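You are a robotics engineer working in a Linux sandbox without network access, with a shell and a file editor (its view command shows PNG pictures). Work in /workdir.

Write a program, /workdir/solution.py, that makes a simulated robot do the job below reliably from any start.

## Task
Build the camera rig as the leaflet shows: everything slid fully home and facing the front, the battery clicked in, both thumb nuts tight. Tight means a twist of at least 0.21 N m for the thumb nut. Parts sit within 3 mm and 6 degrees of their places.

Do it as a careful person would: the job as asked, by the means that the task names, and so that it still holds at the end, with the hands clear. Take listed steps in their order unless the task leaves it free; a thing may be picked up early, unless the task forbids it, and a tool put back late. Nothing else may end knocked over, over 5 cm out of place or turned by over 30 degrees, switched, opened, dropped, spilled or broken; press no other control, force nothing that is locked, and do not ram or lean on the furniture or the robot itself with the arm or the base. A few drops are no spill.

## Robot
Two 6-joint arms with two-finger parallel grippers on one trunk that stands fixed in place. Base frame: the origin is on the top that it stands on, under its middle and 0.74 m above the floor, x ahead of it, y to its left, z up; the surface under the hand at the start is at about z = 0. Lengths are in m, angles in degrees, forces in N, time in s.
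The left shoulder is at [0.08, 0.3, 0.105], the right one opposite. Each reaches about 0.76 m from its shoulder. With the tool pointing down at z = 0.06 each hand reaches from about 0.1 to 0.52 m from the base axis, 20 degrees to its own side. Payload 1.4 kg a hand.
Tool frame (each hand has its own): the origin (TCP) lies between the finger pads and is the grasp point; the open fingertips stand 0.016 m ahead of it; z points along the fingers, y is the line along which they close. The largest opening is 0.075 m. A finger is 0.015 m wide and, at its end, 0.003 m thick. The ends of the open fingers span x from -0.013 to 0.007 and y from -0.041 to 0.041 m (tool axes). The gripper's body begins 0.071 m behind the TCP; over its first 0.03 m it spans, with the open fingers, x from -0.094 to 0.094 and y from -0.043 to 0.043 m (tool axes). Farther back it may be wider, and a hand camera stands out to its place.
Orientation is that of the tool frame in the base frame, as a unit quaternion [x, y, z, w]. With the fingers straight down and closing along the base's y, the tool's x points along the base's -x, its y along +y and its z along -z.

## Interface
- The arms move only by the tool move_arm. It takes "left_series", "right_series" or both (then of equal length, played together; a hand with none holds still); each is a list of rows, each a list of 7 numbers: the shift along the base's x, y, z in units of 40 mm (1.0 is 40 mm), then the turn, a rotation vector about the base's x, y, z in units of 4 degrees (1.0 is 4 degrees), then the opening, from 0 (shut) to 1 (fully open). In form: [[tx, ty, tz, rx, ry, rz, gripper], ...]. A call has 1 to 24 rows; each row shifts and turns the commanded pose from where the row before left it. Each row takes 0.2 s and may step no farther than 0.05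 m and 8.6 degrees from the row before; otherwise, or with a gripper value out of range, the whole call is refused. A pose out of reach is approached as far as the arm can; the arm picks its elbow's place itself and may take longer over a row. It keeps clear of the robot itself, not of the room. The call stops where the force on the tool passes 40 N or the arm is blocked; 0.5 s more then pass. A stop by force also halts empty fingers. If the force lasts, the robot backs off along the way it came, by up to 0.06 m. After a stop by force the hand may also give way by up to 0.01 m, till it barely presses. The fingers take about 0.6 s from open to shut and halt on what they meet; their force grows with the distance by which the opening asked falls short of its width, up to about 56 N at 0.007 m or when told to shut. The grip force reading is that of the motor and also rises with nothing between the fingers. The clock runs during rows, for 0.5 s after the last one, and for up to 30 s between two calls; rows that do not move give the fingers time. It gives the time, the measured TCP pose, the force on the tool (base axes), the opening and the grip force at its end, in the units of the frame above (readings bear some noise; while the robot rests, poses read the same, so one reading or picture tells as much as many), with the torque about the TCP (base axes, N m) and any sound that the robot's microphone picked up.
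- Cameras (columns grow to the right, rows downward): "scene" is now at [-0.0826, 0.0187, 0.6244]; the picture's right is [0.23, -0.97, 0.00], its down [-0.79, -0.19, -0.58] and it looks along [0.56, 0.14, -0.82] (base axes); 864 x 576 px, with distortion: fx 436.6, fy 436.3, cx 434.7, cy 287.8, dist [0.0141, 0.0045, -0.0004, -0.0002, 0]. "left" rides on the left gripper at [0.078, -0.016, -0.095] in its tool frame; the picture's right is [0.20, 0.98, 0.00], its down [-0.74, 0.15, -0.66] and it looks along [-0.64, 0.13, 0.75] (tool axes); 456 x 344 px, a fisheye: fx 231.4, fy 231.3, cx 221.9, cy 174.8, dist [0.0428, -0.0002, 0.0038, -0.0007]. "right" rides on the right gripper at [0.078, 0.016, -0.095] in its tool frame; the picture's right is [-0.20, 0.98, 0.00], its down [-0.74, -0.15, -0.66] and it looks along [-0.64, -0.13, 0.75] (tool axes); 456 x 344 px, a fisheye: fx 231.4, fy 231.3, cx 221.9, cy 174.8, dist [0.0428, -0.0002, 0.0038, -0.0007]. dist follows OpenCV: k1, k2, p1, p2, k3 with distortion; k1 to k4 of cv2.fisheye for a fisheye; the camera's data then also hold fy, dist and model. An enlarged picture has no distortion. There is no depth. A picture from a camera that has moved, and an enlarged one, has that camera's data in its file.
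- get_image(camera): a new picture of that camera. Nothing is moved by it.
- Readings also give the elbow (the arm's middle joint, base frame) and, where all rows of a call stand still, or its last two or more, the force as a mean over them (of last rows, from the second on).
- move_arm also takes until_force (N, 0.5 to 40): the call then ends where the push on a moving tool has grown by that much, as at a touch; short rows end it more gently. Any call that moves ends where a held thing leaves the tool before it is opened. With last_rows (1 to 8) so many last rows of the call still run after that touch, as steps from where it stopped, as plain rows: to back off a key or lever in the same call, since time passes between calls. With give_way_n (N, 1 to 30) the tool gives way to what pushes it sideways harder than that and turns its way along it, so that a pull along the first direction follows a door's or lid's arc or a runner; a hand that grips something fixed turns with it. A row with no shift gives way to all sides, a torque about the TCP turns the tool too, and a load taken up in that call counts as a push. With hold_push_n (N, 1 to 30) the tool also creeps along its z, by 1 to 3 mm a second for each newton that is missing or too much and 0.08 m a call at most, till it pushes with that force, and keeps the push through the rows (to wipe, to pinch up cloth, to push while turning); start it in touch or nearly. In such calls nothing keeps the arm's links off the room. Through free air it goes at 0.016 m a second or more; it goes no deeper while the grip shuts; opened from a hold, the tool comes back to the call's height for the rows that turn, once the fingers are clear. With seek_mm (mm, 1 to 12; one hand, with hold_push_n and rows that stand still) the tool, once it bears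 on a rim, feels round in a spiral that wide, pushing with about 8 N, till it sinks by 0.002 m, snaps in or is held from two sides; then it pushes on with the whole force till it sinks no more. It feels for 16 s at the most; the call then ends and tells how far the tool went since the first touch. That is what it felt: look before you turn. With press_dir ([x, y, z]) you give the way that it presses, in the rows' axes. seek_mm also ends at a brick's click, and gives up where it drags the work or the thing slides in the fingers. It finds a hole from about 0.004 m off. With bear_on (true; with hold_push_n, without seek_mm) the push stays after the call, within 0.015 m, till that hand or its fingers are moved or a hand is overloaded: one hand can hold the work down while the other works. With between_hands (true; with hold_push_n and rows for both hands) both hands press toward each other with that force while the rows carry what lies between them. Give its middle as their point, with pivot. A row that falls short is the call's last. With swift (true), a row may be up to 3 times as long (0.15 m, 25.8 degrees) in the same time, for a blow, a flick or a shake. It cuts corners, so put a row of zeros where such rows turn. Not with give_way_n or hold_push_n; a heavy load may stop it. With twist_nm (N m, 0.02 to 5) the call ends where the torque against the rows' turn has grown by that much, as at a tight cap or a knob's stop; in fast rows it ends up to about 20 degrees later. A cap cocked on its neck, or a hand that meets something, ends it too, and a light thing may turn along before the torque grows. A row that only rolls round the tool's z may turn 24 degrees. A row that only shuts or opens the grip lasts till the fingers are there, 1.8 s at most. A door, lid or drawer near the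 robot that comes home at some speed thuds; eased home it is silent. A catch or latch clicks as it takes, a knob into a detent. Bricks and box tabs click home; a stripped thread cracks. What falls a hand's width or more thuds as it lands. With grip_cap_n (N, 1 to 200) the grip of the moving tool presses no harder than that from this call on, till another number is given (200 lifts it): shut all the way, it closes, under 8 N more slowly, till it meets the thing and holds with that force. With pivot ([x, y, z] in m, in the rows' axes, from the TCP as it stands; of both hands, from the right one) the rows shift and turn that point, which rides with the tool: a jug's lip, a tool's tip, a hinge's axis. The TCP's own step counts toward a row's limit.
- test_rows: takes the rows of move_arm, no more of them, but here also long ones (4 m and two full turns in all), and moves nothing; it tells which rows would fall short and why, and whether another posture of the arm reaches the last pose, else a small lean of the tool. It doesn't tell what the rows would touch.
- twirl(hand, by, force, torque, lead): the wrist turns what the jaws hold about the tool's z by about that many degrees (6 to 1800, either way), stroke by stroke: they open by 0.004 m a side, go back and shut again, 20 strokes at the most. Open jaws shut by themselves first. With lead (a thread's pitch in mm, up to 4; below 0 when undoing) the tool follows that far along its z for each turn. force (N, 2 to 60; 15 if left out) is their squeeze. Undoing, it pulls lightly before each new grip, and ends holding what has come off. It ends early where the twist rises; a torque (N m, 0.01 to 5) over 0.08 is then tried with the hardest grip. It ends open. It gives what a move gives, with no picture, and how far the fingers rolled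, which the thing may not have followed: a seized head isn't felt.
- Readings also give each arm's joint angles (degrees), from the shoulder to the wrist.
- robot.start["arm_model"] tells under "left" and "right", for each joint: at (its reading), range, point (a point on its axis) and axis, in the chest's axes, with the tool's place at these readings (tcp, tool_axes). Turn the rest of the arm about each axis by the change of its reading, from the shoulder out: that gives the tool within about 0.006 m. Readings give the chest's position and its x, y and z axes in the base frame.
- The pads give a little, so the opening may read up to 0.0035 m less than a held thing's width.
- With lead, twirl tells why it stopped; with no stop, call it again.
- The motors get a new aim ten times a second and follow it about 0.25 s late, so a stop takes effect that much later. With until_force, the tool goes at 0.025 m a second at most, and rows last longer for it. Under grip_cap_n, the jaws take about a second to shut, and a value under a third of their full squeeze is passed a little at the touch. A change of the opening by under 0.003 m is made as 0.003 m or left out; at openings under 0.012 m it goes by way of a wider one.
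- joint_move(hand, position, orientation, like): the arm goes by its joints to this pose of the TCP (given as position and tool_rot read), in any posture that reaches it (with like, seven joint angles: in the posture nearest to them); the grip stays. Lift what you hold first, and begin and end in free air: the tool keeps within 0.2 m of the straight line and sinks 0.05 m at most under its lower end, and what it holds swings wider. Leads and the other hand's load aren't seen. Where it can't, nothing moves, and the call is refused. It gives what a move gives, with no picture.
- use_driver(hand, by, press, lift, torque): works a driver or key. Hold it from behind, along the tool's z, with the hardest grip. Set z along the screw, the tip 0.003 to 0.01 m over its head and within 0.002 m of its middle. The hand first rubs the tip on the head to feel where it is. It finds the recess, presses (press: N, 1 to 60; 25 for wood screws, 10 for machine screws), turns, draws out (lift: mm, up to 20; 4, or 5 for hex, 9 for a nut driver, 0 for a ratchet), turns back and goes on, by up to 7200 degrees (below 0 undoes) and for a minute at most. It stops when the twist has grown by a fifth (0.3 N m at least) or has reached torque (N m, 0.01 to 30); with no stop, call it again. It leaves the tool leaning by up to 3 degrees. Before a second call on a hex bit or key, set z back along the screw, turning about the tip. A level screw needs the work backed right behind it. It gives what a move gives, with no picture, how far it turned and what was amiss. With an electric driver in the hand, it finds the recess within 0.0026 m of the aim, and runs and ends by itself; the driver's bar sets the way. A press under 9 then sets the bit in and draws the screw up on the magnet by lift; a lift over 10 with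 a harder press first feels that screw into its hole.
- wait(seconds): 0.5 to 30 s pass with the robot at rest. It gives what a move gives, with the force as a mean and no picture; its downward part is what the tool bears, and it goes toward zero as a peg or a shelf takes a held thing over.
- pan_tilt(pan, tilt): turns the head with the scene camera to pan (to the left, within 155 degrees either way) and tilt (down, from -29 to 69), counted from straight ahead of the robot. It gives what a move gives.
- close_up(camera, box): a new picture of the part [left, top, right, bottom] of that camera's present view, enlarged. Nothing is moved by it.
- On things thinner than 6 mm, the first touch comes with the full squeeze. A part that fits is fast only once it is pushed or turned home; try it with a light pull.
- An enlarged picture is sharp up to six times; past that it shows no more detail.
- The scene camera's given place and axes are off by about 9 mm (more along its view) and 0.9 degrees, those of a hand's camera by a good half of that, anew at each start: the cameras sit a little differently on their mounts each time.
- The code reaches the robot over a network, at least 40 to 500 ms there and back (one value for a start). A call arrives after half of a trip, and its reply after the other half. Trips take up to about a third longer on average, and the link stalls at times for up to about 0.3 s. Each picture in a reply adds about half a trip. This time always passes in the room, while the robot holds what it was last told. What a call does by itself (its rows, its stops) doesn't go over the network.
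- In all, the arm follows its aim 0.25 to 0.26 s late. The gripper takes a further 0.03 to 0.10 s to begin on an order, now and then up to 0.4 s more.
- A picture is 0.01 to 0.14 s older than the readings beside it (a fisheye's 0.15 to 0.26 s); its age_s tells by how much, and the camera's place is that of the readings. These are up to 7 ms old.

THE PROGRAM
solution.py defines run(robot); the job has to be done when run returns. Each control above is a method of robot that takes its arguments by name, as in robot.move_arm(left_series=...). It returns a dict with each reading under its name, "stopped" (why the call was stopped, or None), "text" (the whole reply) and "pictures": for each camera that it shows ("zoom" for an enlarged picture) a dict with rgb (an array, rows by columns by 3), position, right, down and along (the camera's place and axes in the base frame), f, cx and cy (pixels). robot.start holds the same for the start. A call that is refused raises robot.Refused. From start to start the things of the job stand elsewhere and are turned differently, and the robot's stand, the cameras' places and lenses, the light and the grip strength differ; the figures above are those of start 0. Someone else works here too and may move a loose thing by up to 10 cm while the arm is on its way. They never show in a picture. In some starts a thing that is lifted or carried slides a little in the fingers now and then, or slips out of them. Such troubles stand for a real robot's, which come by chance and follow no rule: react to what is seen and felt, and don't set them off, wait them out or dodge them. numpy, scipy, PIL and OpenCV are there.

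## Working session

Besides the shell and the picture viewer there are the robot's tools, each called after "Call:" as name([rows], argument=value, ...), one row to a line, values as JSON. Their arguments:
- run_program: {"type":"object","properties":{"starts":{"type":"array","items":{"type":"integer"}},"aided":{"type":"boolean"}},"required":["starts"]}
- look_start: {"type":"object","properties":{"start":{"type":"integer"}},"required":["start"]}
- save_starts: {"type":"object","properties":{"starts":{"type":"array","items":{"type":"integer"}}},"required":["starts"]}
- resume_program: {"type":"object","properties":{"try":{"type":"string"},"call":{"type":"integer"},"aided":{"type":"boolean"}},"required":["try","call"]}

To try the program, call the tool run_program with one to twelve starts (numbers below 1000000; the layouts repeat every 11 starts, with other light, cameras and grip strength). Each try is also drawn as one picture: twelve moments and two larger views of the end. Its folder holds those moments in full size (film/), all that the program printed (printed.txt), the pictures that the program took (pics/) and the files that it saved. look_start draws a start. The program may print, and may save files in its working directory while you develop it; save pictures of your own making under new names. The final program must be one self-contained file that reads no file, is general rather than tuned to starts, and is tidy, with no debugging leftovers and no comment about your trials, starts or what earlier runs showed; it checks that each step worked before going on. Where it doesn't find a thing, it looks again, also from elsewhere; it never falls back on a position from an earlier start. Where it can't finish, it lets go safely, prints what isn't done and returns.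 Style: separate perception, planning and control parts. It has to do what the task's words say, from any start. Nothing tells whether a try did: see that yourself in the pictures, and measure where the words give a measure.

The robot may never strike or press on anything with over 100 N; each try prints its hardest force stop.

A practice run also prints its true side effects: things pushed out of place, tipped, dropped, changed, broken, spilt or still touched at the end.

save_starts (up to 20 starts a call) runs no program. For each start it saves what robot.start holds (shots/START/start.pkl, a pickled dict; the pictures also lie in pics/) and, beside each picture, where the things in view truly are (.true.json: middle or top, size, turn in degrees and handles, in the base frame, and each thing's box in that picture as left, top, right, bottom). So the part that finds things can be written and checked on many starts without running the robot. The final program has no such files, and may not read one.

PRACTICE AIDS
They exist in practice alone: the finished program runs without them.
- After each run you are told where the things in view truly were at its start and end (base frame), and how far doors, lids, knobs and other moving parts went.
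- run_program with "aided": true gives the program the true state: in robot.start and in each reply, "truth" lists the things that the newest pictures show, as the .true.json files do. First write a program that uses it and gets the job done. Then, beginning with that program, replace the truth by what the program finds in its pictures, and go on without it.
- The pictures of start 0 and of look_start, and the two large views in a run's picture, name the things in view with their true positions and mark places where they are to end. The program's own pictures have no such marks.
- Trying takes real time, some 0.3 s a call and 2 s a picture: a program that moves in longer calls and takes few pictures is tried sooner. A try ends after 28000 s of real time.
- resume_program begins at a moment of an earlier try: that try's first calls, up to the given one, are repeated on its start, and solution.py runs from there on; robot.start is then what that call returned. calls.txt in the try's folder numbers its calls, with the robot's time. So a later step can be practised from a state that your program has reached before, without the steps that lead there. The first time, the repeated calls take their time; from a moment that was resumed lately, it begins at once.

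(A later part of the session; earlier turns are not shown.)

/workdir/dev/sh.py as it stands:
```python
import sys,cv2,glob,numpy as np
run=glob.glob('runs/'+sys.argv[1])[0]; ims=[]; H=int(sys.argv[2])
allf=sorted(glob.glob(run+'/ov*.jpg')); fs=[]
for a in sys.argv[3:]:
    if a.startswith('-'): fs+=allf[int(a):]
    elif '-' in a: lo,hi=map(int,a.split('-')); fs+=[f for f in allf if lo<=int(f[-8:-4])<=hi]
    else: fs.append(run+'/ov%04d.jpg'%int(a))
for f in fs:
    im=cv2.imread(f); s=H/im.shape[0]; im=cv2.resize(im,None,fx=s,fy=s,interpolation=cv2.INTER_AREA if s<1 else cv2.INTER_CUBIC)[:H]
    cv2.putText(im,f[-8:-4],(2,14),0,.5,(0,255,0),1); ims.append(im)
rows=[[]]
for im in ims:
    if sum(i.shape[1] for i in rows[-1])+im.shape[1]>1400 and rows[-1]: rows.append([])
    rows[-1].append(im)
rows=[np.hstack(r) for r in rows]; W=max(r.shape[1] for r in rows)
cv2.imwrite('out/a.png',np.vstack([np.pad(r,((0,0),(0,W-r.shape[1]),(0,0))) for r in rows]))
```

```bash
cd /workdir && grep -vE "  see.*([^DE]|D )$|  reach|trials|overlook|SAVED" runs/053*/log.txt | sed -E 's/ +/ /g' | cut -c1-200
```

```text
832 ===== windshield cpu 1 10:42:10
832 plan_leg windshield r(0, -2, 15.5)5deg cost 4.0 seat
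844 seize 24.3/31 6.3
846 check_load [0.7 -0.2 0.7 -0.1 -0.4 0.1]
849 check_load [0.7 -0.2 0.7 0.0 -0.5 -0.0]
855 approach [[1.2, -48.3, 0.5]] doubt [0.6 0.5 0.4 0.4 1.0 0.4]
863 home_in 1.48
864 try_mouth 0 False [[-3.0, -38.1, -0.1]] [ 5. -4. 1.] w 24.3
869 home_in 0.22
870 try_mouth 1 False [[-1.6, -37.9, 0.3]] [ 3. -4. 0.] w 24.3
872 check_load [0.6 -0.2 0.7 0.4 -0.6 -0.2]
875 home_in 0.33
876 try_mouth 2 False [[-1.4, -37.9, -0.2]] [ 3. -3. -0.] w 24.3
878 home_in 0.33
879 try_mouth 3 False [[-2.5, -38.1, -0.2]] [ 4. -3. 0.] w 24.3
883 home_in 0.24
884 try_mouth 4 False [[-2.3, -37.8, 1.8]] [ 1. -1. -0.] w 24.3
886 check_load [0.6 -0.2 0.7 0.5 -0.6 -0.2]
893 home_in 0.26
894 try_mouth 5 False [[-1.4, -37.9, -1.2]] [ 3. -4. -1.] w 24.3
899 home_in 0.48
900 try_mouth 6 False [[-3.2, -37.2, 1.8]] [ 4. -3. -1.] w 24.3
911 home_in 0.36
912 try_mouth 7 False [[-2.4, -37.8, 0.8]] [ 3. -4. -1.] w 24.3
914 check_load [0.6 -0.2 0.8 0.6 -0.6 -0.2]
917 home_in 0.40
918 try_mouth 8 False [[-2.4, -37.9, -1.3]] [ 3. -4. -1.] w 24.3
922 home_in 0.27
923 try_mouth 9 False [[-2.5, -37.4, 2.5]] [ 3. -4. -0.] w 24.3
932 home_in 0.08
933 try_mouth 10 False [[-1.2, -38.0, 0.3]] [ 3. -4. 0.] w 24.3
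935 check_load [0.6 -0.2 0.8 0.7 -0.6 -0.3]
942 home_in 0.61
943 try_mouth 11 False [[-3.7, -37.3, 0.1]] [ 2. -2. -0.] w 24.3
949 home_in 0.26
950 try_mouth 12 False [[-0.8, -37.4, 2.5]] [ 3. -3. -0.] w 24.3
960 home_in 0.35
961 try_mouth 13 False [[-0.8, -38.1, -1.8]] [ 3. -3. -0.] w 24.3
963 check_load [0.6 -0.2 0.8 0.8 -0.6 -0.3]
965 TROUBLE the windshield does not go in
965 ===== windshield cpu 12 10:47:37
969 check_load [0.6 -0.2 0.8 0.8 -0.7 -0.3]
975 approach [[-0.4, -48.2, 2.5]] doubt [0.5 0.4 0.3 0.3 0.8 0.3]
982 home_in 0.49
983 try_mouth 0 False [[-2.0, -37.9, -0.2]] [ 4. -3. -0.] w 24.3
987 home_in 0.25
988 try_mouth 1 False [[-2.8, -37.6, 0.2]] [ 3. -4. -0.] w 24.3
990 check_load [0.6 -0.2 0.7 1.0 -0.6 -0.3]
993 home_in 0.37
994 try_mouth 2 False [[-1.5, -37.6, -0.0]] [ 3. -3. -1.] w 24.3
997 home_in 0.38
998 try_mouth 3 True [[-2.4, -37.0, -0.5]] [ 4. -4. -0.] w 24.3
999 slide_to short 33.6 beside 1.2 turn 0.2 [ 4. -8. -0.]
1000 slide_to short 32.3 beside 2.8 turn 0.2 [ 6. -10. -1.]
1001 wiggle (3.5,) short 26.3 beside 3.4 turn 2.6 [ 4. -9. -1.]
1002 slide_to short 27.4 beside 4.6 turn 0.7 [ 3. -8. -0.]
1003 wiggle (4.5,) short 18.0 beside 4.7 turn 4.1 [ 3. -9. -1.]
1004 slide_to short 20.3 beside 5.6 turn 0.6 [ 3. -9. -0.]
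1005 wiggle (5,) short 16.3 beside 7.2 turn 3.2 [ 4. -10. -1.]
1007 advance short 21.2 beside 9.3 turn 2.4
1008 see r microphone 0.99 111mm [0.4 0.4 1.3 -0.9 0.0 -2.1] WIDE
1008 see r windshield 0.73 230mm [3.7 5.7 0.8 6.3 0.1 -26.0] WIDE
1009 slide_to short 10.5 beside 1.9 turn 2.0 [ 7. -11. -2.]
1010 slide_to short 10.3 beside 2.2 turn 1.9 [ 4. -10. -1.]
1011 wiggle (3.5,) short 6.2 beside 3.7 turn 3.3 [ 6. -11. -1.]
1012 slide_to short 9.3 beside 3.2 turn 2.7 [ 7. -12. 0.]
1013 wiggle (4.5,) short 5.1 beside 4.0 turn 3.7 [ 6. -13. -1.]
1014 slide_to short 9.4 beside 3.2 turn 2.7 [ 6. -12. -0.]
1015 wiggle (5,) short 4.4 beside 4.3 turn 3.6 [ 6. -13. -1.]
1017 advance short 8.0 beside 4.2 turn 4.7
1018 see r microphone 1.25 192mm [-0.7 -0.1 -0.2 0.7 -0.3 -4.0] WIDE
1019 slide_to short 4.2 beside 1.5 turn 1.6 [-3. 0. 3.]
1020 slide_to short 4.0 beside 2.2 turn 2.1 [ 10. -12. -1.]
1021 wiggle (3.5,) short 3.2 beside 2.3 turn 2.5 [ 9. -12. -1.]
1022 slide_to short 3.9 beside 2.1 turn 2.4 [ 2. -5. 3.]
1023 wiggle (4.5,) short 1.3 beside 2.5 turn 3.1 [ 9. -13. -1.]
1024 slide_to short 2.9 beside 1.4 turn 2.4 [-1. -2. 3.]
1025 wiggle (5,) short -0.0 beside 2.6 turn 3.2 [ 10. -13. -1.]
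1027 advance short 3.0 beside 0.6 turn 3.6
1028 see r windshield 0.95 127mm [1.3 -1.2 0.6 0.4 -0.0 -2.6] WIDE
1028 TROUBLE the windshield sticks on its way
1028 ===== windshield cpu 16 10:50:47
1032 see r windshield 0.73 204mm [-4.4 6.0 0.9 -0.1 -0.0 -1.2] WIDE
1033 see s windshield 0.18 92mm [-0.3 -0.5 0.1 0.1 0.0 0.2] BAD
1033 inspect short 1.2 beside 3.4 turn 5.4
1034 TROUBLE the windshield does not sit as it should
1034 ===== windshield cpu 17 10:50:58
1034 TROUBLE the windshield does not sit as it should
1034 ===== windshield cpu 17 10:50:58
1034 FINISHED ['camera', 'battery', 'hood', 'left grip', 'right grip', 'top bar', 'left nut', 'right nut', 'light', 'microphone', 'filter'] cpu 17 10:50:58
```

```bash
cd /workdir && python3 dev/sh.py '053_start104' 344 873 874 1008 1028 1032 1033
```

```text
(no output)
```

View /workdir/out/a.png

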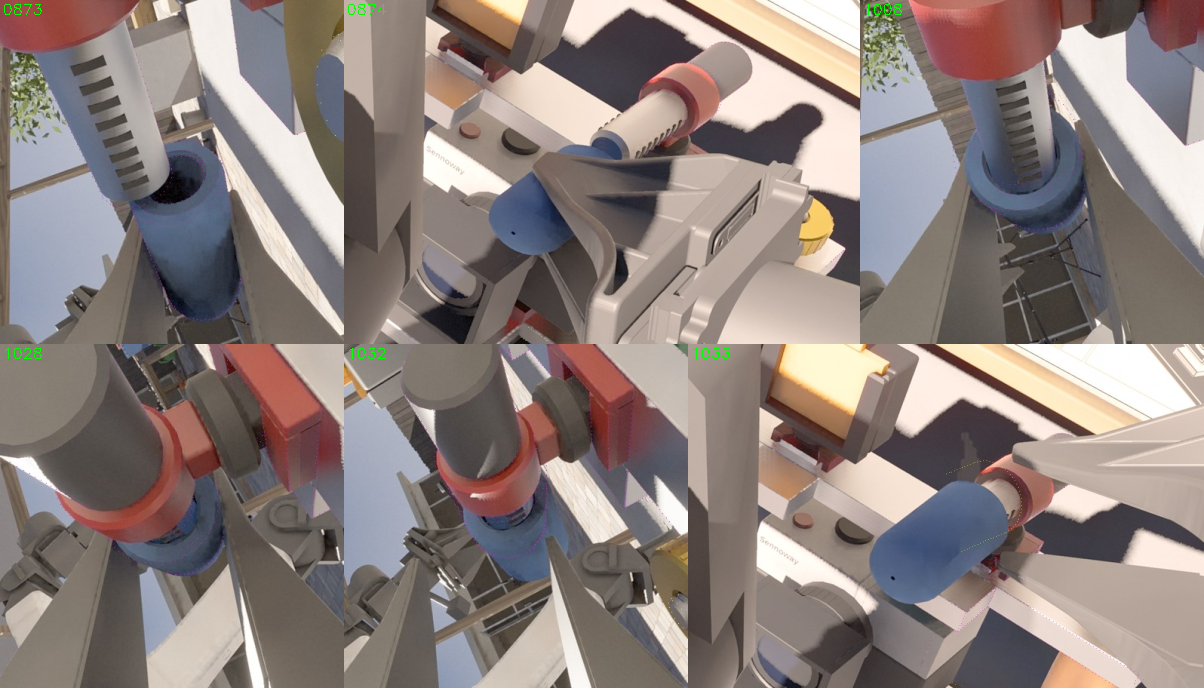

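```bash
cd /workdir && ls && wc -l src/*.py && ls runs | tail -20
```

```text
dev
old
out
pics
runs
shots
solution.py
src
src_ctx6
src_ctx8
start0
   209 src/a_geometry.py
   259 src/b_solids.py
   117 src/c_models.py
   247 src/d_vision.py
   142 src/d_wsearch.py
   227 src/e_belief.py
   289 src/f_world.py
   254 src/f_xfinder.py
   146 src/g_paths.py
   534 src/h_grasps.py
    54 src/h_looks.py
   242 src/i_control.py
   137 src/i_scout.py
   444 src/j_skills.py
    89 src/k_job.py
  3390 total
037_start110
038_start110
039_start110
040_start110
041_start110
042_start104
043_start104
044_start110
045_start110
046_start104
046_start105
046_start106
046_start107
047_start105
048_start105
049_start105
050_start105
051_start105
052_start105
053_start104
```

```bash
cd /workdir && cat src/j_skills.py src/k_job.py
```

```text
# =====================================================================================
# Control: taking, passing and putting down
# =====================================================================================

class Handler:
    """Takes things, passes them from hand to hand and puts them down."""

    def __init__(self, world, drivers, scout):
        self.world, self.drivers, self.scout = world, drivers, scout

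    def opening_for(self, body, hold):
        """The widest useful opening that the things round a grasp allow."""
        world, arm = self.world, hold.arm
        q = arm.posture_for(body.pose() @ hold.tool())[0][None]
        openings = [min(hold.grasp.width() + room * MM, WIDEST) for room in (24, 18, 12)]
        gaps = [Space(arm, world.obstacles(arm, [body]), world.wall, opening).clearance(q, 6 * MM)[0] for opening in openings]
        return next(opening for opening, gap in zip(openings, gaps) if gap > gaps[-1] - MM)

    def reach(self, body, hold, opening, tolerance=1.5 * MM):
        """Brings the open fingers round a thing, steering by the hand's camera."""
        arm, driver = hold.arm, self.drivers[hold.arm]

        def aim(back):
            return body.pose() @ hold.tool() @ shift(z=-back)

        driver.opening = opening
        driver.travel(driver.first_free([aim(back) for back in (0.05, 0.04, 0.03)]))
        for back in (0.02, 0.0):
            body.loosen(spread_of([0.5, 0.5, 0.1], [0.1, 0.1, 0.5]), body.level_axes())
            if not self.world.look_at(arm.camera, body).good:
                self.world.lose(body)
                raise Trouble(f"the {body.kind} is not where it was")
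            driver.glide(aim(back), 6 * MM)
        for _ in range(2):
            if pose_gap(arm.tool.pose(), aim(0))[0] > tolerance:
                driver.glide(aim(0))

    def seize(self, body, hold):
        self.drivers[hold.arm].shut(HANDLINGS[body.kind].squeeze)
        if not hold.grasp.fills(hold.arm.width):
            raise Trouble(f"the fingers have missed the {body.kind}")

    def take(self, body, hold):
        """The thing now rides in the fingers, which have centred it."""
        arm, grasp = hold.arm, hold.grasp
        body.relabel(hold.symmetry)
        body.attach(arm.tool)
        arm.load, body.grasp = body, grasp
        body.loosen(spread_of([0.7, 3, 0.7], np.array([3, 2, 3]) * (1 + 3 * grasp.skewed)), grasp.pads())
        body.expect(arm.tool, inv(grasp.tool), spread_of([50, 0.3, 50], np.array([1, 50, 1]) * (1 + 20 * grasp.skewed)), grasp.pads())

    def check_load(self, arm):
        """Looks how the load lies in the fingers."""
        body = arm.load
        if not (self.world.look_at(arm.camera, body).good or self.world.look_at(self.world.scene, body).good):
            raise Trouble(f"the {body.kind} does not lie in the fingers as it should")

    def pick(self, body, hold):
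        driver = self.drivers.use(hold.arm)
        self.reach(body, hold, self.opening_for(body, hold))
        lift = lift_of(hold.arm, body.kind, body.pose())
        self.seize(body, hold)
        self.take(body, hold)
        driver.withdraw(lift)
        self.check_load(hold.arm)

    def open_hand(self, arm, parent, room=12 * MM):
        """Opens the fingers; the load stays on a parent from now on."""
        body, opening = arm.load, arm.load.grasp.width() + room
        body.attach(parent)
        arm.load = body.grasp = None
        self.drivers[arm].open(opening)

    def back_off(self, arm):
        self.drivers[arm].withdraw(-0.035 * arm.tool.pose()[:3, 2])

    def put(self, arm, goal):
        driver, body = self.drivers[arm], arm.load
        driver.travel(driver.posture(arm.tool_for(pose(lift_of(arm, body.kind, goal)) @ goal)))
        self.check_load(arm)
        self.world.look_at(self.world.scene, body)
        driver.glide(arm.tool_for(shift(z=5 * MM) @ goal))
        driver.glide(arm.tool_for(shift(z=-2 * MM) @ goal), 2.5 * MM, free=False)
        driver.press([arm.q], -1.5 * Z, apply(body.local, body.model.centre))
        driver.relax()
        self.open_hand(arm, None)
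        body.loosen(spread_of(2, 3), body.level_axes())
        body.expect(None, goal, spread_of([50, 50, 0.2], [0.2, 0.2, 50]), body.level_axes())
        self.back_off(arm)
        if not self.world.look_at(arm.camera, body).good:
            body.astray = body.tumbled = True
            raise Trouble(f"the {body.kind} does not stand as it was put down")

    def set_down(self, arm):
        """Puts the load on a free spot, or the filter back in its holder."""
        self.drivers.use(arm)
        goal = plan_set_down(self.world, arm)
        if goal is None:
            raise Trouble(f"there is no place to put the {arm.load.kind} down")
        self.put(arm, goal)

    def give_up_lost(self, arm):
        """Opens fingers that have lost their load, which may lie in any way below them."""
        body = arm.load
        self.open_hand(arm, None)
        body.local = shift(z=-apply(body.pose(), body.model.corners)[:, 2].min()) @ body.local
        body.astray, body.tumbled, body.joint = True, True, None

    def get_clear(self, arm):
        """Opens an empty hand and draws it back from whatever it is close to."""
        driver = self.drivers[arm]
        if driver.opening == 0:
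            driver.relax()
            driver.open(arm.width + 0.016)
        if driver.space().clearance(arm.q[None])[0] < 0.015:
            self.back_off(arm)

    def hand_over(self, giver, goal, taker):
        body, driver = giver.load, self.drivers[giver]
        driver.travel(driver.posture(giver.tool_for(goal)))
        self.check_load(giver)
        self.world.look_at(self.world.scene, body)
        self.reach(body, taker, min(taker.grasp.width() + PASSING_ROOM, WIDEST), MM)
        self.seize(body, taker)
        self.open_hand(giver, None, PASSING_ROOM)
        self.take(body, taker)
        self.back_off(giver)
        driver.park()
        self.check_load(taker.arm)

    def fetch(self, body, joint, host):
        """Gets a thing into a hand that can fit it; its axes are then those that it will have in its seat."""
        for _ in range(10):
            if body.astray:
                raise Trouble(f"the {body.kind} is not where it was")
            leg = plan_leg(self.world, body, joint, host)
            if leg is None:
                raise Trouble(f"no grasp takes the {body.kind} to its seat")
            if not self.scout.overlook(leg.body, leg.pick):
                self.scout.find_missing(4)
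                continue
            self.pick(leg.body, leg.pick)
            if leg.taker is not None:
                self.hand_over(leg.pick.arm, leg.goal, leg.taker)
            elif leg.goal is not None:
                self.put(leg.pick.arm, leg.goal)
            if leg.seat_symmetry is not None:
                body.relabel(inv(leg.seat_symmetry))
                return (leg.taker or leg.pick).arm
        raise Trouble(f"the {body.kind} does not come into a fitting grasp")


# =====================================================================================
# Control: fitting a thing to its host
# =====================================================================================

class Fitting:
    """One step of the leaflet."""

    DITHERS = [(0, 0), (0, 0), *[(radius * math.cos(2.4 * i), radius * math.sin(2.4 * i))
                                 for i, radius in enumerate(np.linspace(0.7, 2.0, 12) * MM)]]
    LATCH_FORCES = (32, 38, 44, 52)
    PITCH, TIGHT = 1.25 * MM, 0.25

    def __init__(self, handler, joint, body, host):
        self.handler, self.world, self.joint, self.body, self.host = handler, handler.world, joint, body, host
        self.tips, self.stop = np.array(joint.tips) * MM, joint.last_stretch * MM
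        self.arm = self.driver = None

    def misfit(self):
        """How far the thing is short of its seat, how far beside its way, and by how much it is turned."""
        handling, centre, T = HANDLINGS[self.body.kind], self.body.model.centre, self.body.pose_in(self.host)
        error = inv(self.joint.at(0)) @ T @ self.joint.symmetry_toward(T)
        offset, turned = apply(error, centre) - centre, rotvec(error[:3, :3])
        return (-offset @ self.joint.way, np.linalg.norm(np.cross(offset, self.joint.way)),
                np.linalg.norm(turned - handling.round * (turned @ handling.round)))

    def short(self):
        return self.misfit()[0]

    def engaged(self):
        short, beside, turned = self.misfit()
        return -4 * MM < short < (self.joint.travel - 3) * MM and beside < 4 * MM and turned < 8 * DEG

    def seated(self, tolerance):
        short, beside, turned = self.misfit()
        return self.engaged() and short < tolerance and beside < 3 * MM and turned < 6 * DEG

    def aim(self, T):
        """The tool's pose that gives the thing a pose on its host."""
        return self.arm.tool_for(self.host.pose() @ T)

    def work_with(self, arm):
        self.arm, self.driver = arm, self.handler.drivers.use(arm)

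    def study(self, radius):
        """Looks at the thing's tips and at its host, with the hand's camera and from the head."""
        bodies = self.world.family(self.host) + [self.body]
        for tip in self.tips if np.ptp(self.tips) > 0.1 else [self.tips.mean(0)]:
            for camera in (self.arm.camera, self.world.scene):
                self.world.look(camera, bodies, apply(self.body.pose(), tip), radius)

    def inspect(self, cameras):
        """Looks how the thing sits now that it has been let go."""
        body = self.body
        body.loosen(spread_of(0.8 + 1.5 * np.abs(self.joint.way), 1.5), pose(body.model.centre))
        sightings = [self.world.look(camera, self.world.family(body), body.centre(), body.model.radius + 0.03)[body]
                     for camera in cameras]
        if not any(sighting.good for sighting in sightings):
            body.astray = body.tumbled = True
            raise Trouble(f"the {self.joint.name} is not to be seen in its place")

    def approach(self):
        self.driver.travel(self.driver.first_free([self.aim(self.joint.entry(gap)) for gap in (0.022, 0.016, 0.01)]))
        self.handler.check_load(self.arm)
        self.world.look(self.arm.camera, self.world.family(self.host) + [self.body])
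        self.study(0.06)
        self.driver.glide(self.aim(self.joint.entry(6 * MM)), 5 * MM)
        self.study(0.04)

    def push(self, postures, force, down=1.0):
        """Moves on while pushing along the way; a foot is held down in its shoe, and a host is held home in its own."""
        effort = force * self.joint.way - self.joint.shoe * down * Z
        if self.joint.way[2] and self.host.joint is not None and self.host.joint.shoe:
            effort = effort + (0.4 + 0.2 * force) * Y
        self.driver.press(postures, self.host.pose()[:3, :3] @ effort, apply(self.body.local, self.tips.mean(0)))

    def slide_to(self, short, down=1.0):
        self.push(self.driver.line(self.aim(self.joint.at(short)), 3.5 * MM),
                  0.5 + self.joint.drag + 0.4 * down * self.joint.shoe, down)

    def wiggle(self, force, down=1.0):
        middle = pose(apply(self.body.local, self.tips.mean(0)))
        angle = min(2 * DEG, 1.5 * MM / (np.ptp(self.tips[:, 0]) / 2 + MM))
        tools = [self.arm.tool.pose() @ middle @ turn(axis, side * angle) @ inv(middle)
                 for axis in self.body.local[:3, :3].T for side in (1, 1, -1, -1, 0)]
        self.push(self.driver.postures_near(tools), force, down)

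    def try_mouth(self, dither, attempt):
        """Lines the tips up just before the host and tries once whether they go in; foam then spreads the fingers."""
        joint, driver, travel, width = self.joint, self.driver, self.joint.travel * MM, self.arm.width
        onward = -Z if joint.shoe else joint.way
        hover = pose(dither[0] * X + dither[1] * np.cross(onward, X) * (not joint.shoe)) @ joint.entry(2.5 * MM)

        def misses():
            return apply(self.body.pose_in(self.host), self.tips) - apply(hover, self.tips)

        goal, inside = driver.posture(np.array([self.aim(hover), self.aim(pose(8 * MM * onward) @ hover)]))
        driver.home_in(goal, inside, lambda: np.linalg.norm(np.cross(misses(), onward), axis=1).max(),
                       (1.0 if joint.shoe else 0.45) * MM)
        depth = (4.5 if joint.shoe else 8.5) * MM - misses().mean(0) @ onward
        driver.carry_on(np.outer(np.linspace(0, depth / (8 * MM), 6)[1:], inside - goal))
        if not joint.shoe:
            return self.short() < travel - 3 * MM or self.arm.width > width + 3 * MM
        down = min(1.5 + attempt, 6)
        self.slide_to(travel - 0.011, down)
        if self.short() > travel - 7 * MM:
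            self.wiggle(joint.forces[0], down)
        return self.short() < travel - 6 * MM

    def enter(self):
        for attempt, dither in enumerate(self.DITHERS[:7 if self.joint.shoe else None]):
            if self.try_mouth(dither, attempt):
                return
            if attempt % 3 == 0:
                self.study(0.04)
                if self.short() < (self.joint.travel - (7 if self.joint.shoe else 4)) * MM:
                    return
            self.draw_out(5 * MM)
            if attempt % 3 == 1:
                self.handler.check_load(self.arm)
                self.study(0.04)
        raise Trouble(f"the {self.joint.name} does not go in")

    def draw_out(self, gap):
        """Takes the thing back the way that it came."""
        stops = [self.joint.at(self.joint.travel * MM)] * self.joint.shoe + [self.joint.entry(gap)]
        for T in stops:
            self.driver.glide(self.aim(T), 4 * MM, free=False)

    def advance(self):
        """Slides the thing on till it is home; where it sticks, it is rocked and pushed harder."""
        forces = list(self.joint.forces)
        while forces and self.short() > self.stop + MM:
            before = self.short()
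            step = min(before - self.stop + 2 * MM, 0.025 if self.joint.way[2] else 0.006 if self.joint.drag else 0.012)
            self.slide_to(before - step)
            if before - self.short() < 0.35 * step and self.short() > self.stop + MM:
                self.wiggle(forces.pop(0))
        self.push([self.arm.q] * 2, self.joint.forces[0])
        self.driver.relax()

    def square_up(self):
        """Turns a host with play in its shoe back to the front, by the thing that sits snugly on it."""
        def miss():
            offset = apply(inv(seat) @ self.body.pose(), centre) - centre
            return np.linalg.norm(np.cross(offset, self.joint.way))

        host, centre = self.host, self.body.model.centre
        seat = host.parent.pose() @ host.joint.at(0) @ self.joint.at(min(self.short(), 0.0))
        goal, onward = self.driver.posture(self.arm.tool_for(np.array([seat, seat @ pose(MM * self.joint.way)])))
        self.driver.home_in(goal, onward, miss, 0.7 * MM)
        self.driver.carry_on(np.outer([1, 2, 3], onward - goal))
        self.driver.relax()

    def drive_home(self):
        body = self.body
        for _ in range(3):
            self.advance()
            body.loosen(0.2 * np.sqrt(np.diag(body.play())))
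            self.world.look(self.arm.camera, self.world.family(self.host) + [body], body.centre(), body.model.radius + 0.02)
            if self.short() < self.stop + 2 * MM:
                break
        if self.short() > self.stop + 5 * MM:
            raise Trouble(f"the {self.joint.name} sticks on its way")
        if self.joint.drag:
            self.square_up()
        self.release()
        self.inspect([self.arm.camera, self.world.scene])

    def release(self):
        self.handler.open_hand(self.arm, self.host)
        self.body.joint = self.joint
        self.handler.back_off(self.arm)

    def regrasp(self):
        hold = plan_regrasp(self.world, self.body, self.joint, self.host)
        if hold is None:
            raise Trouble(f"no grasp reaches the {self.joint.name} where it sits")
        self.body.relabel(self.joint.symmetry_toward(self.body.pose_in(self.host)))
        self.work_with(hold.arm)
        self.handler.reach(self.body, hold, self.handler.opening_for(self.body, hold))
        self.handler.seize(self.body, hold)
        self.handler.take(self.body, hold)
        self.body.relabel(inv(hold.symmetry))

    def click(self):
        """Presses the thing into its latch with the shut fingers."""
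        def top():
            return apply(self.body.pose(), self.body.model.high * Z)

        def aim(height):
            return pose(top() + height * Z, rotation) @ pose(-FINGERTIP)

        plan = plan_press(self.world, self.body, top(), self.host.pose()[:3, :3] @ Y)
        if plan is None:
            raise Trouble(f"no finger reaches the {self.joint.name}")
        arm, rotation, way = plan
        self.work_with(arm)
        driver = self.driver
        driver.travel(driver.first_free([aim(0.02), aim(0.012)]))
        self.world.look(arm.camera, self.world.family(self.body), self.body.centre(), 0.05)
        driver.shut(20)
        driver.heard = ""
        for force in self.LATCH_FORCES:
            driver.glide(aim(4 * MM), 5 * MM, force == self.LATCH_FORCES[0])
            driver.glide(aim(-MM), 2 * MM, free=False)
            driver.bear_down(force * way, FINGERTIP)
            if "snap" in driver.heard or "click" in driver.heard:
                break
        driver.withdraw(0.03 * Z)
        driver.open(WIDEST)
        self.body.nudge(np.concatenate([-self.short() * Z / 2, np.zeros(3)]))
        self.body.loosen(spread_of([0, 0, 5], 0))
        self.inspect([arm.camera, self.world.scene])

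    def twist(self, axis):
        """The torque about an upright axis that the tool reads."""
        return (self.driver.moment + np.cross(self.arm.tool.pose()[:3, 3] - axis[:3, 3], self.driver.force))[2]

    def tighten(self):
        """Turns the nut down stroke by stroke, till two strokes running meet the torque."""
        def axis():
            return self.host.pose() @ self.joint.at(max(0.0, self.short()))

        def arc():
            return self.driver.posture(np.array([axis() @ turn(Z, angle) @ grasp.tool for angle in angles]))

        def stroke(down):
            postures = arc()
            self.driver.press([*postures[1:], postures[-1]], -down * Z, grasp.pinch.contact())
            return self.twist(axis())

        body, plan = self.body, plan_stroke(self.world, self.body, axis())
        if plan is None:
            raise Trouble(f"no hand can turn the {self.joint.name}")
        arm, grasp, angles = plan
        self.work_with(arm)
        middle = len(angles) // 2
        hold = Hold(arm, grasp, inv(body.pose()) @ axis() @ turn(Z, angles[middle]))
        self.handler.reach(body, hold, STROKE_OPENING)
        self.driver.follow(arc()[middle::-1])
        idle, sinking, met = stroke(0.0), self.PITCH * np.ptp(angles) / (2 * math.pi), 0
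        for count in range(int(2 * self.stop / sinking) + 4):
            self.driver.follow(arc()[-2::-1])
            if count % 3 == 0:
                body.loosen(spread_of([0.2, 0.2, 0.6], 0.3))
                self.world.look(arm.camera, [self.host, self.world.the("bar"), body], body.centre(), 0.04)
            self.handler.seize(body, hold)
            met = met + 1 if stroke(1.0) - idle > self.TIGHT else 0
            self.driver.relax()
            self.driver.open(STROKE_OPENING)
            body.nudge(np.concatenate([-np.clip(self.short(), 0, sinking) * Z, np.zeros(3)]))
            if met == 2:
                break
        self.driver.follow(arc()[:middle - 1:-1], free=False)
        self.handler.back_off(arm)
        self.inspect([arm.camera, self.world.scene])
        if met < 2:
            raise Trouble(f"the {self.joint.name} does not get tight")

    def break_off(self):
        """Leaves the thing on its host if it is well in, or else takes it back out."""
        short, beside, _ = self.misfit()
        self.driver.relax()
        if self.engaged() and (short < 0.6 * self.joint.travel * MM or not self.body.grasp.fills(self.arm.width)):
            self.release()
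            self.inspect([self.arm.camera, self.world.scene])
        elif short < (self.joint.travel + 10) * MM and beside < 0.015 and self.body.grasp.fills(self.arm.width):
            self.draw_out(0.015)

    def run(self, tolerance):
        """Does what is still to do of the step."""
        if not self.engaged():
            holder = next((arm for arm in self.world.arms if arm.load is self.body), None)
            self.work_with(holder or self.handler.fetch(self.body, self.joint, self.host))
            self.approach()
            self.enter()
            self.drive_home()
        if self.engaged() and self.short() > (self.stop + 4 * MM if self.stop else tolerance):
            self.regrasp()
            self.drive_home()
            tolerance = 3 * MM
        if self.engaged() and self.joint.kind == "battery" and self.short() > tolerance:
            self.click()
        if self.engaged() and self.joint.kind == "nut":
            self.tighten()
            tolerance = 3 * MM
        if not self.seated(tolerance):
            raise Trouble(f"the {self.joint.name} does not sit as it should")
        self.body.expect(self.host, self.joint.at(0) @ inv(self.joint.symmetry_toward(self.body.pose_in(self.host))),
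                         spread_of(0.7, 1.5 + 90 * np.abs(HANDLINGS[self.body.kind].round)), pose(self.body.model.centre))


# =====================================================================================
# The job
# =====================================================================================

class Job:
    """Goes through the leaflet's steps; a step that fails is cleared up and tried anew."""

    ATTEMPTS = 6

    def __init__(self, robot):
        self.world = World(robot)
        self.drivers = Drivers(self.world)
        self.scout = Scout(self.world, self.drivers)
        self.handler = Handler(self.world, self.drivers, self.scout)
        self.fitting, self.done = None, []

    def persist(self, action, attempts):
        """Tells whether an action worked in one of so many attempts."""
        for _ in range(attempts):
            try:
                action()
                return True
            except (Trouble, self.world.robot.Refused, ValueError) as trouble:
                print(f"Setback: {trouble}.")
                self.world.setbacks += 1
        return False

    def part_for(self, joint):
        """The thing that is in a joint already, or else the nearest one that is free."""
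        seat = apply(self.world.the(joint.host).pose(), np.array(joint.seat) * MM)
        parts = [body for body in self.world.bodies
                 if body.kind == joint.kind and (body.joint is None or body.joint.name == joint.name)]
        return min(parts, key=lambda body: (body.joint is None, body.grasp is None, body.astray,
                                            np.linalg.norm(body.centre() - seat)))

    def clear_up(self, keep):
        """Frees the hands after a setback; a part that was on its way to its seat may be kept in hand."""
        fitting, self.fitting = self.fitting, None
        if fitting is not None:
            fitting.body.setbacks += 1
            keep = keep and fitting.arm is not None and (fitting.body.setbacks % 2 == 1 or fitting.body.kind == "filter")
            if fitting.arm is not None and fitting.arm.load is fitting.body:
                fitting.break_off()
        for arm in self.world.arms:
            if arm.load is not None and not arm.load.grasp.fills(arm.width):
                self.handler.give_up_lost(arm)
            if arm.load is None:
                self.handler.get_clear(arm)
        for arm in self.world.arms:
            if arm.load is not None and not (keep and fitting is not None):
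                self.handler.set_down(arm)

    def fit(self, joint, tolerance):
        world = self.world
        if self.fitting is not None or any(arm.load is not None for arm in world.arms):
            self.clear_up(keep=True)
        if all(arm.load is None for arm in world.arms):
            self.scout.find_missing(12 if self.part_for(joint).astray or world.the(joint.host).astray else 3)
        body, host = self.part_for(joint), world.the(joint.host)
        if body.astray or host.astray:
            raise Trouble(f"the {(body if body.astray else host).kind} is not to be found")
        self.fitting = Fitting(self.handler, joint, body, host)
        self.fitting.run(tolerance)
        self.fitting = None

    def build(self):
        for joint in JOINTS:
            if joint.name not in self.done:
                if not self.persist(lambda: self.fit(joint, 1.5 * MM), self.ATTEMPTS):
                    return
                self.done.append(joint.name)

    def withdraw(self):
        self.clear_up(keep=False)
        for driver in self.drivers.values():
            driver.park()

    def run(self):
        if self.persist(self.scout.start, 2):
            self.build()
        self.persist(self.withdraw, 3)
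        undone = [joint.name for joint in JOINTS if joint.name not in self.done]
        print("Not done: " + ", ".join(undone) + "." if undone else "The rig is built.")


def run(robot):
    Job(robot).run()
```

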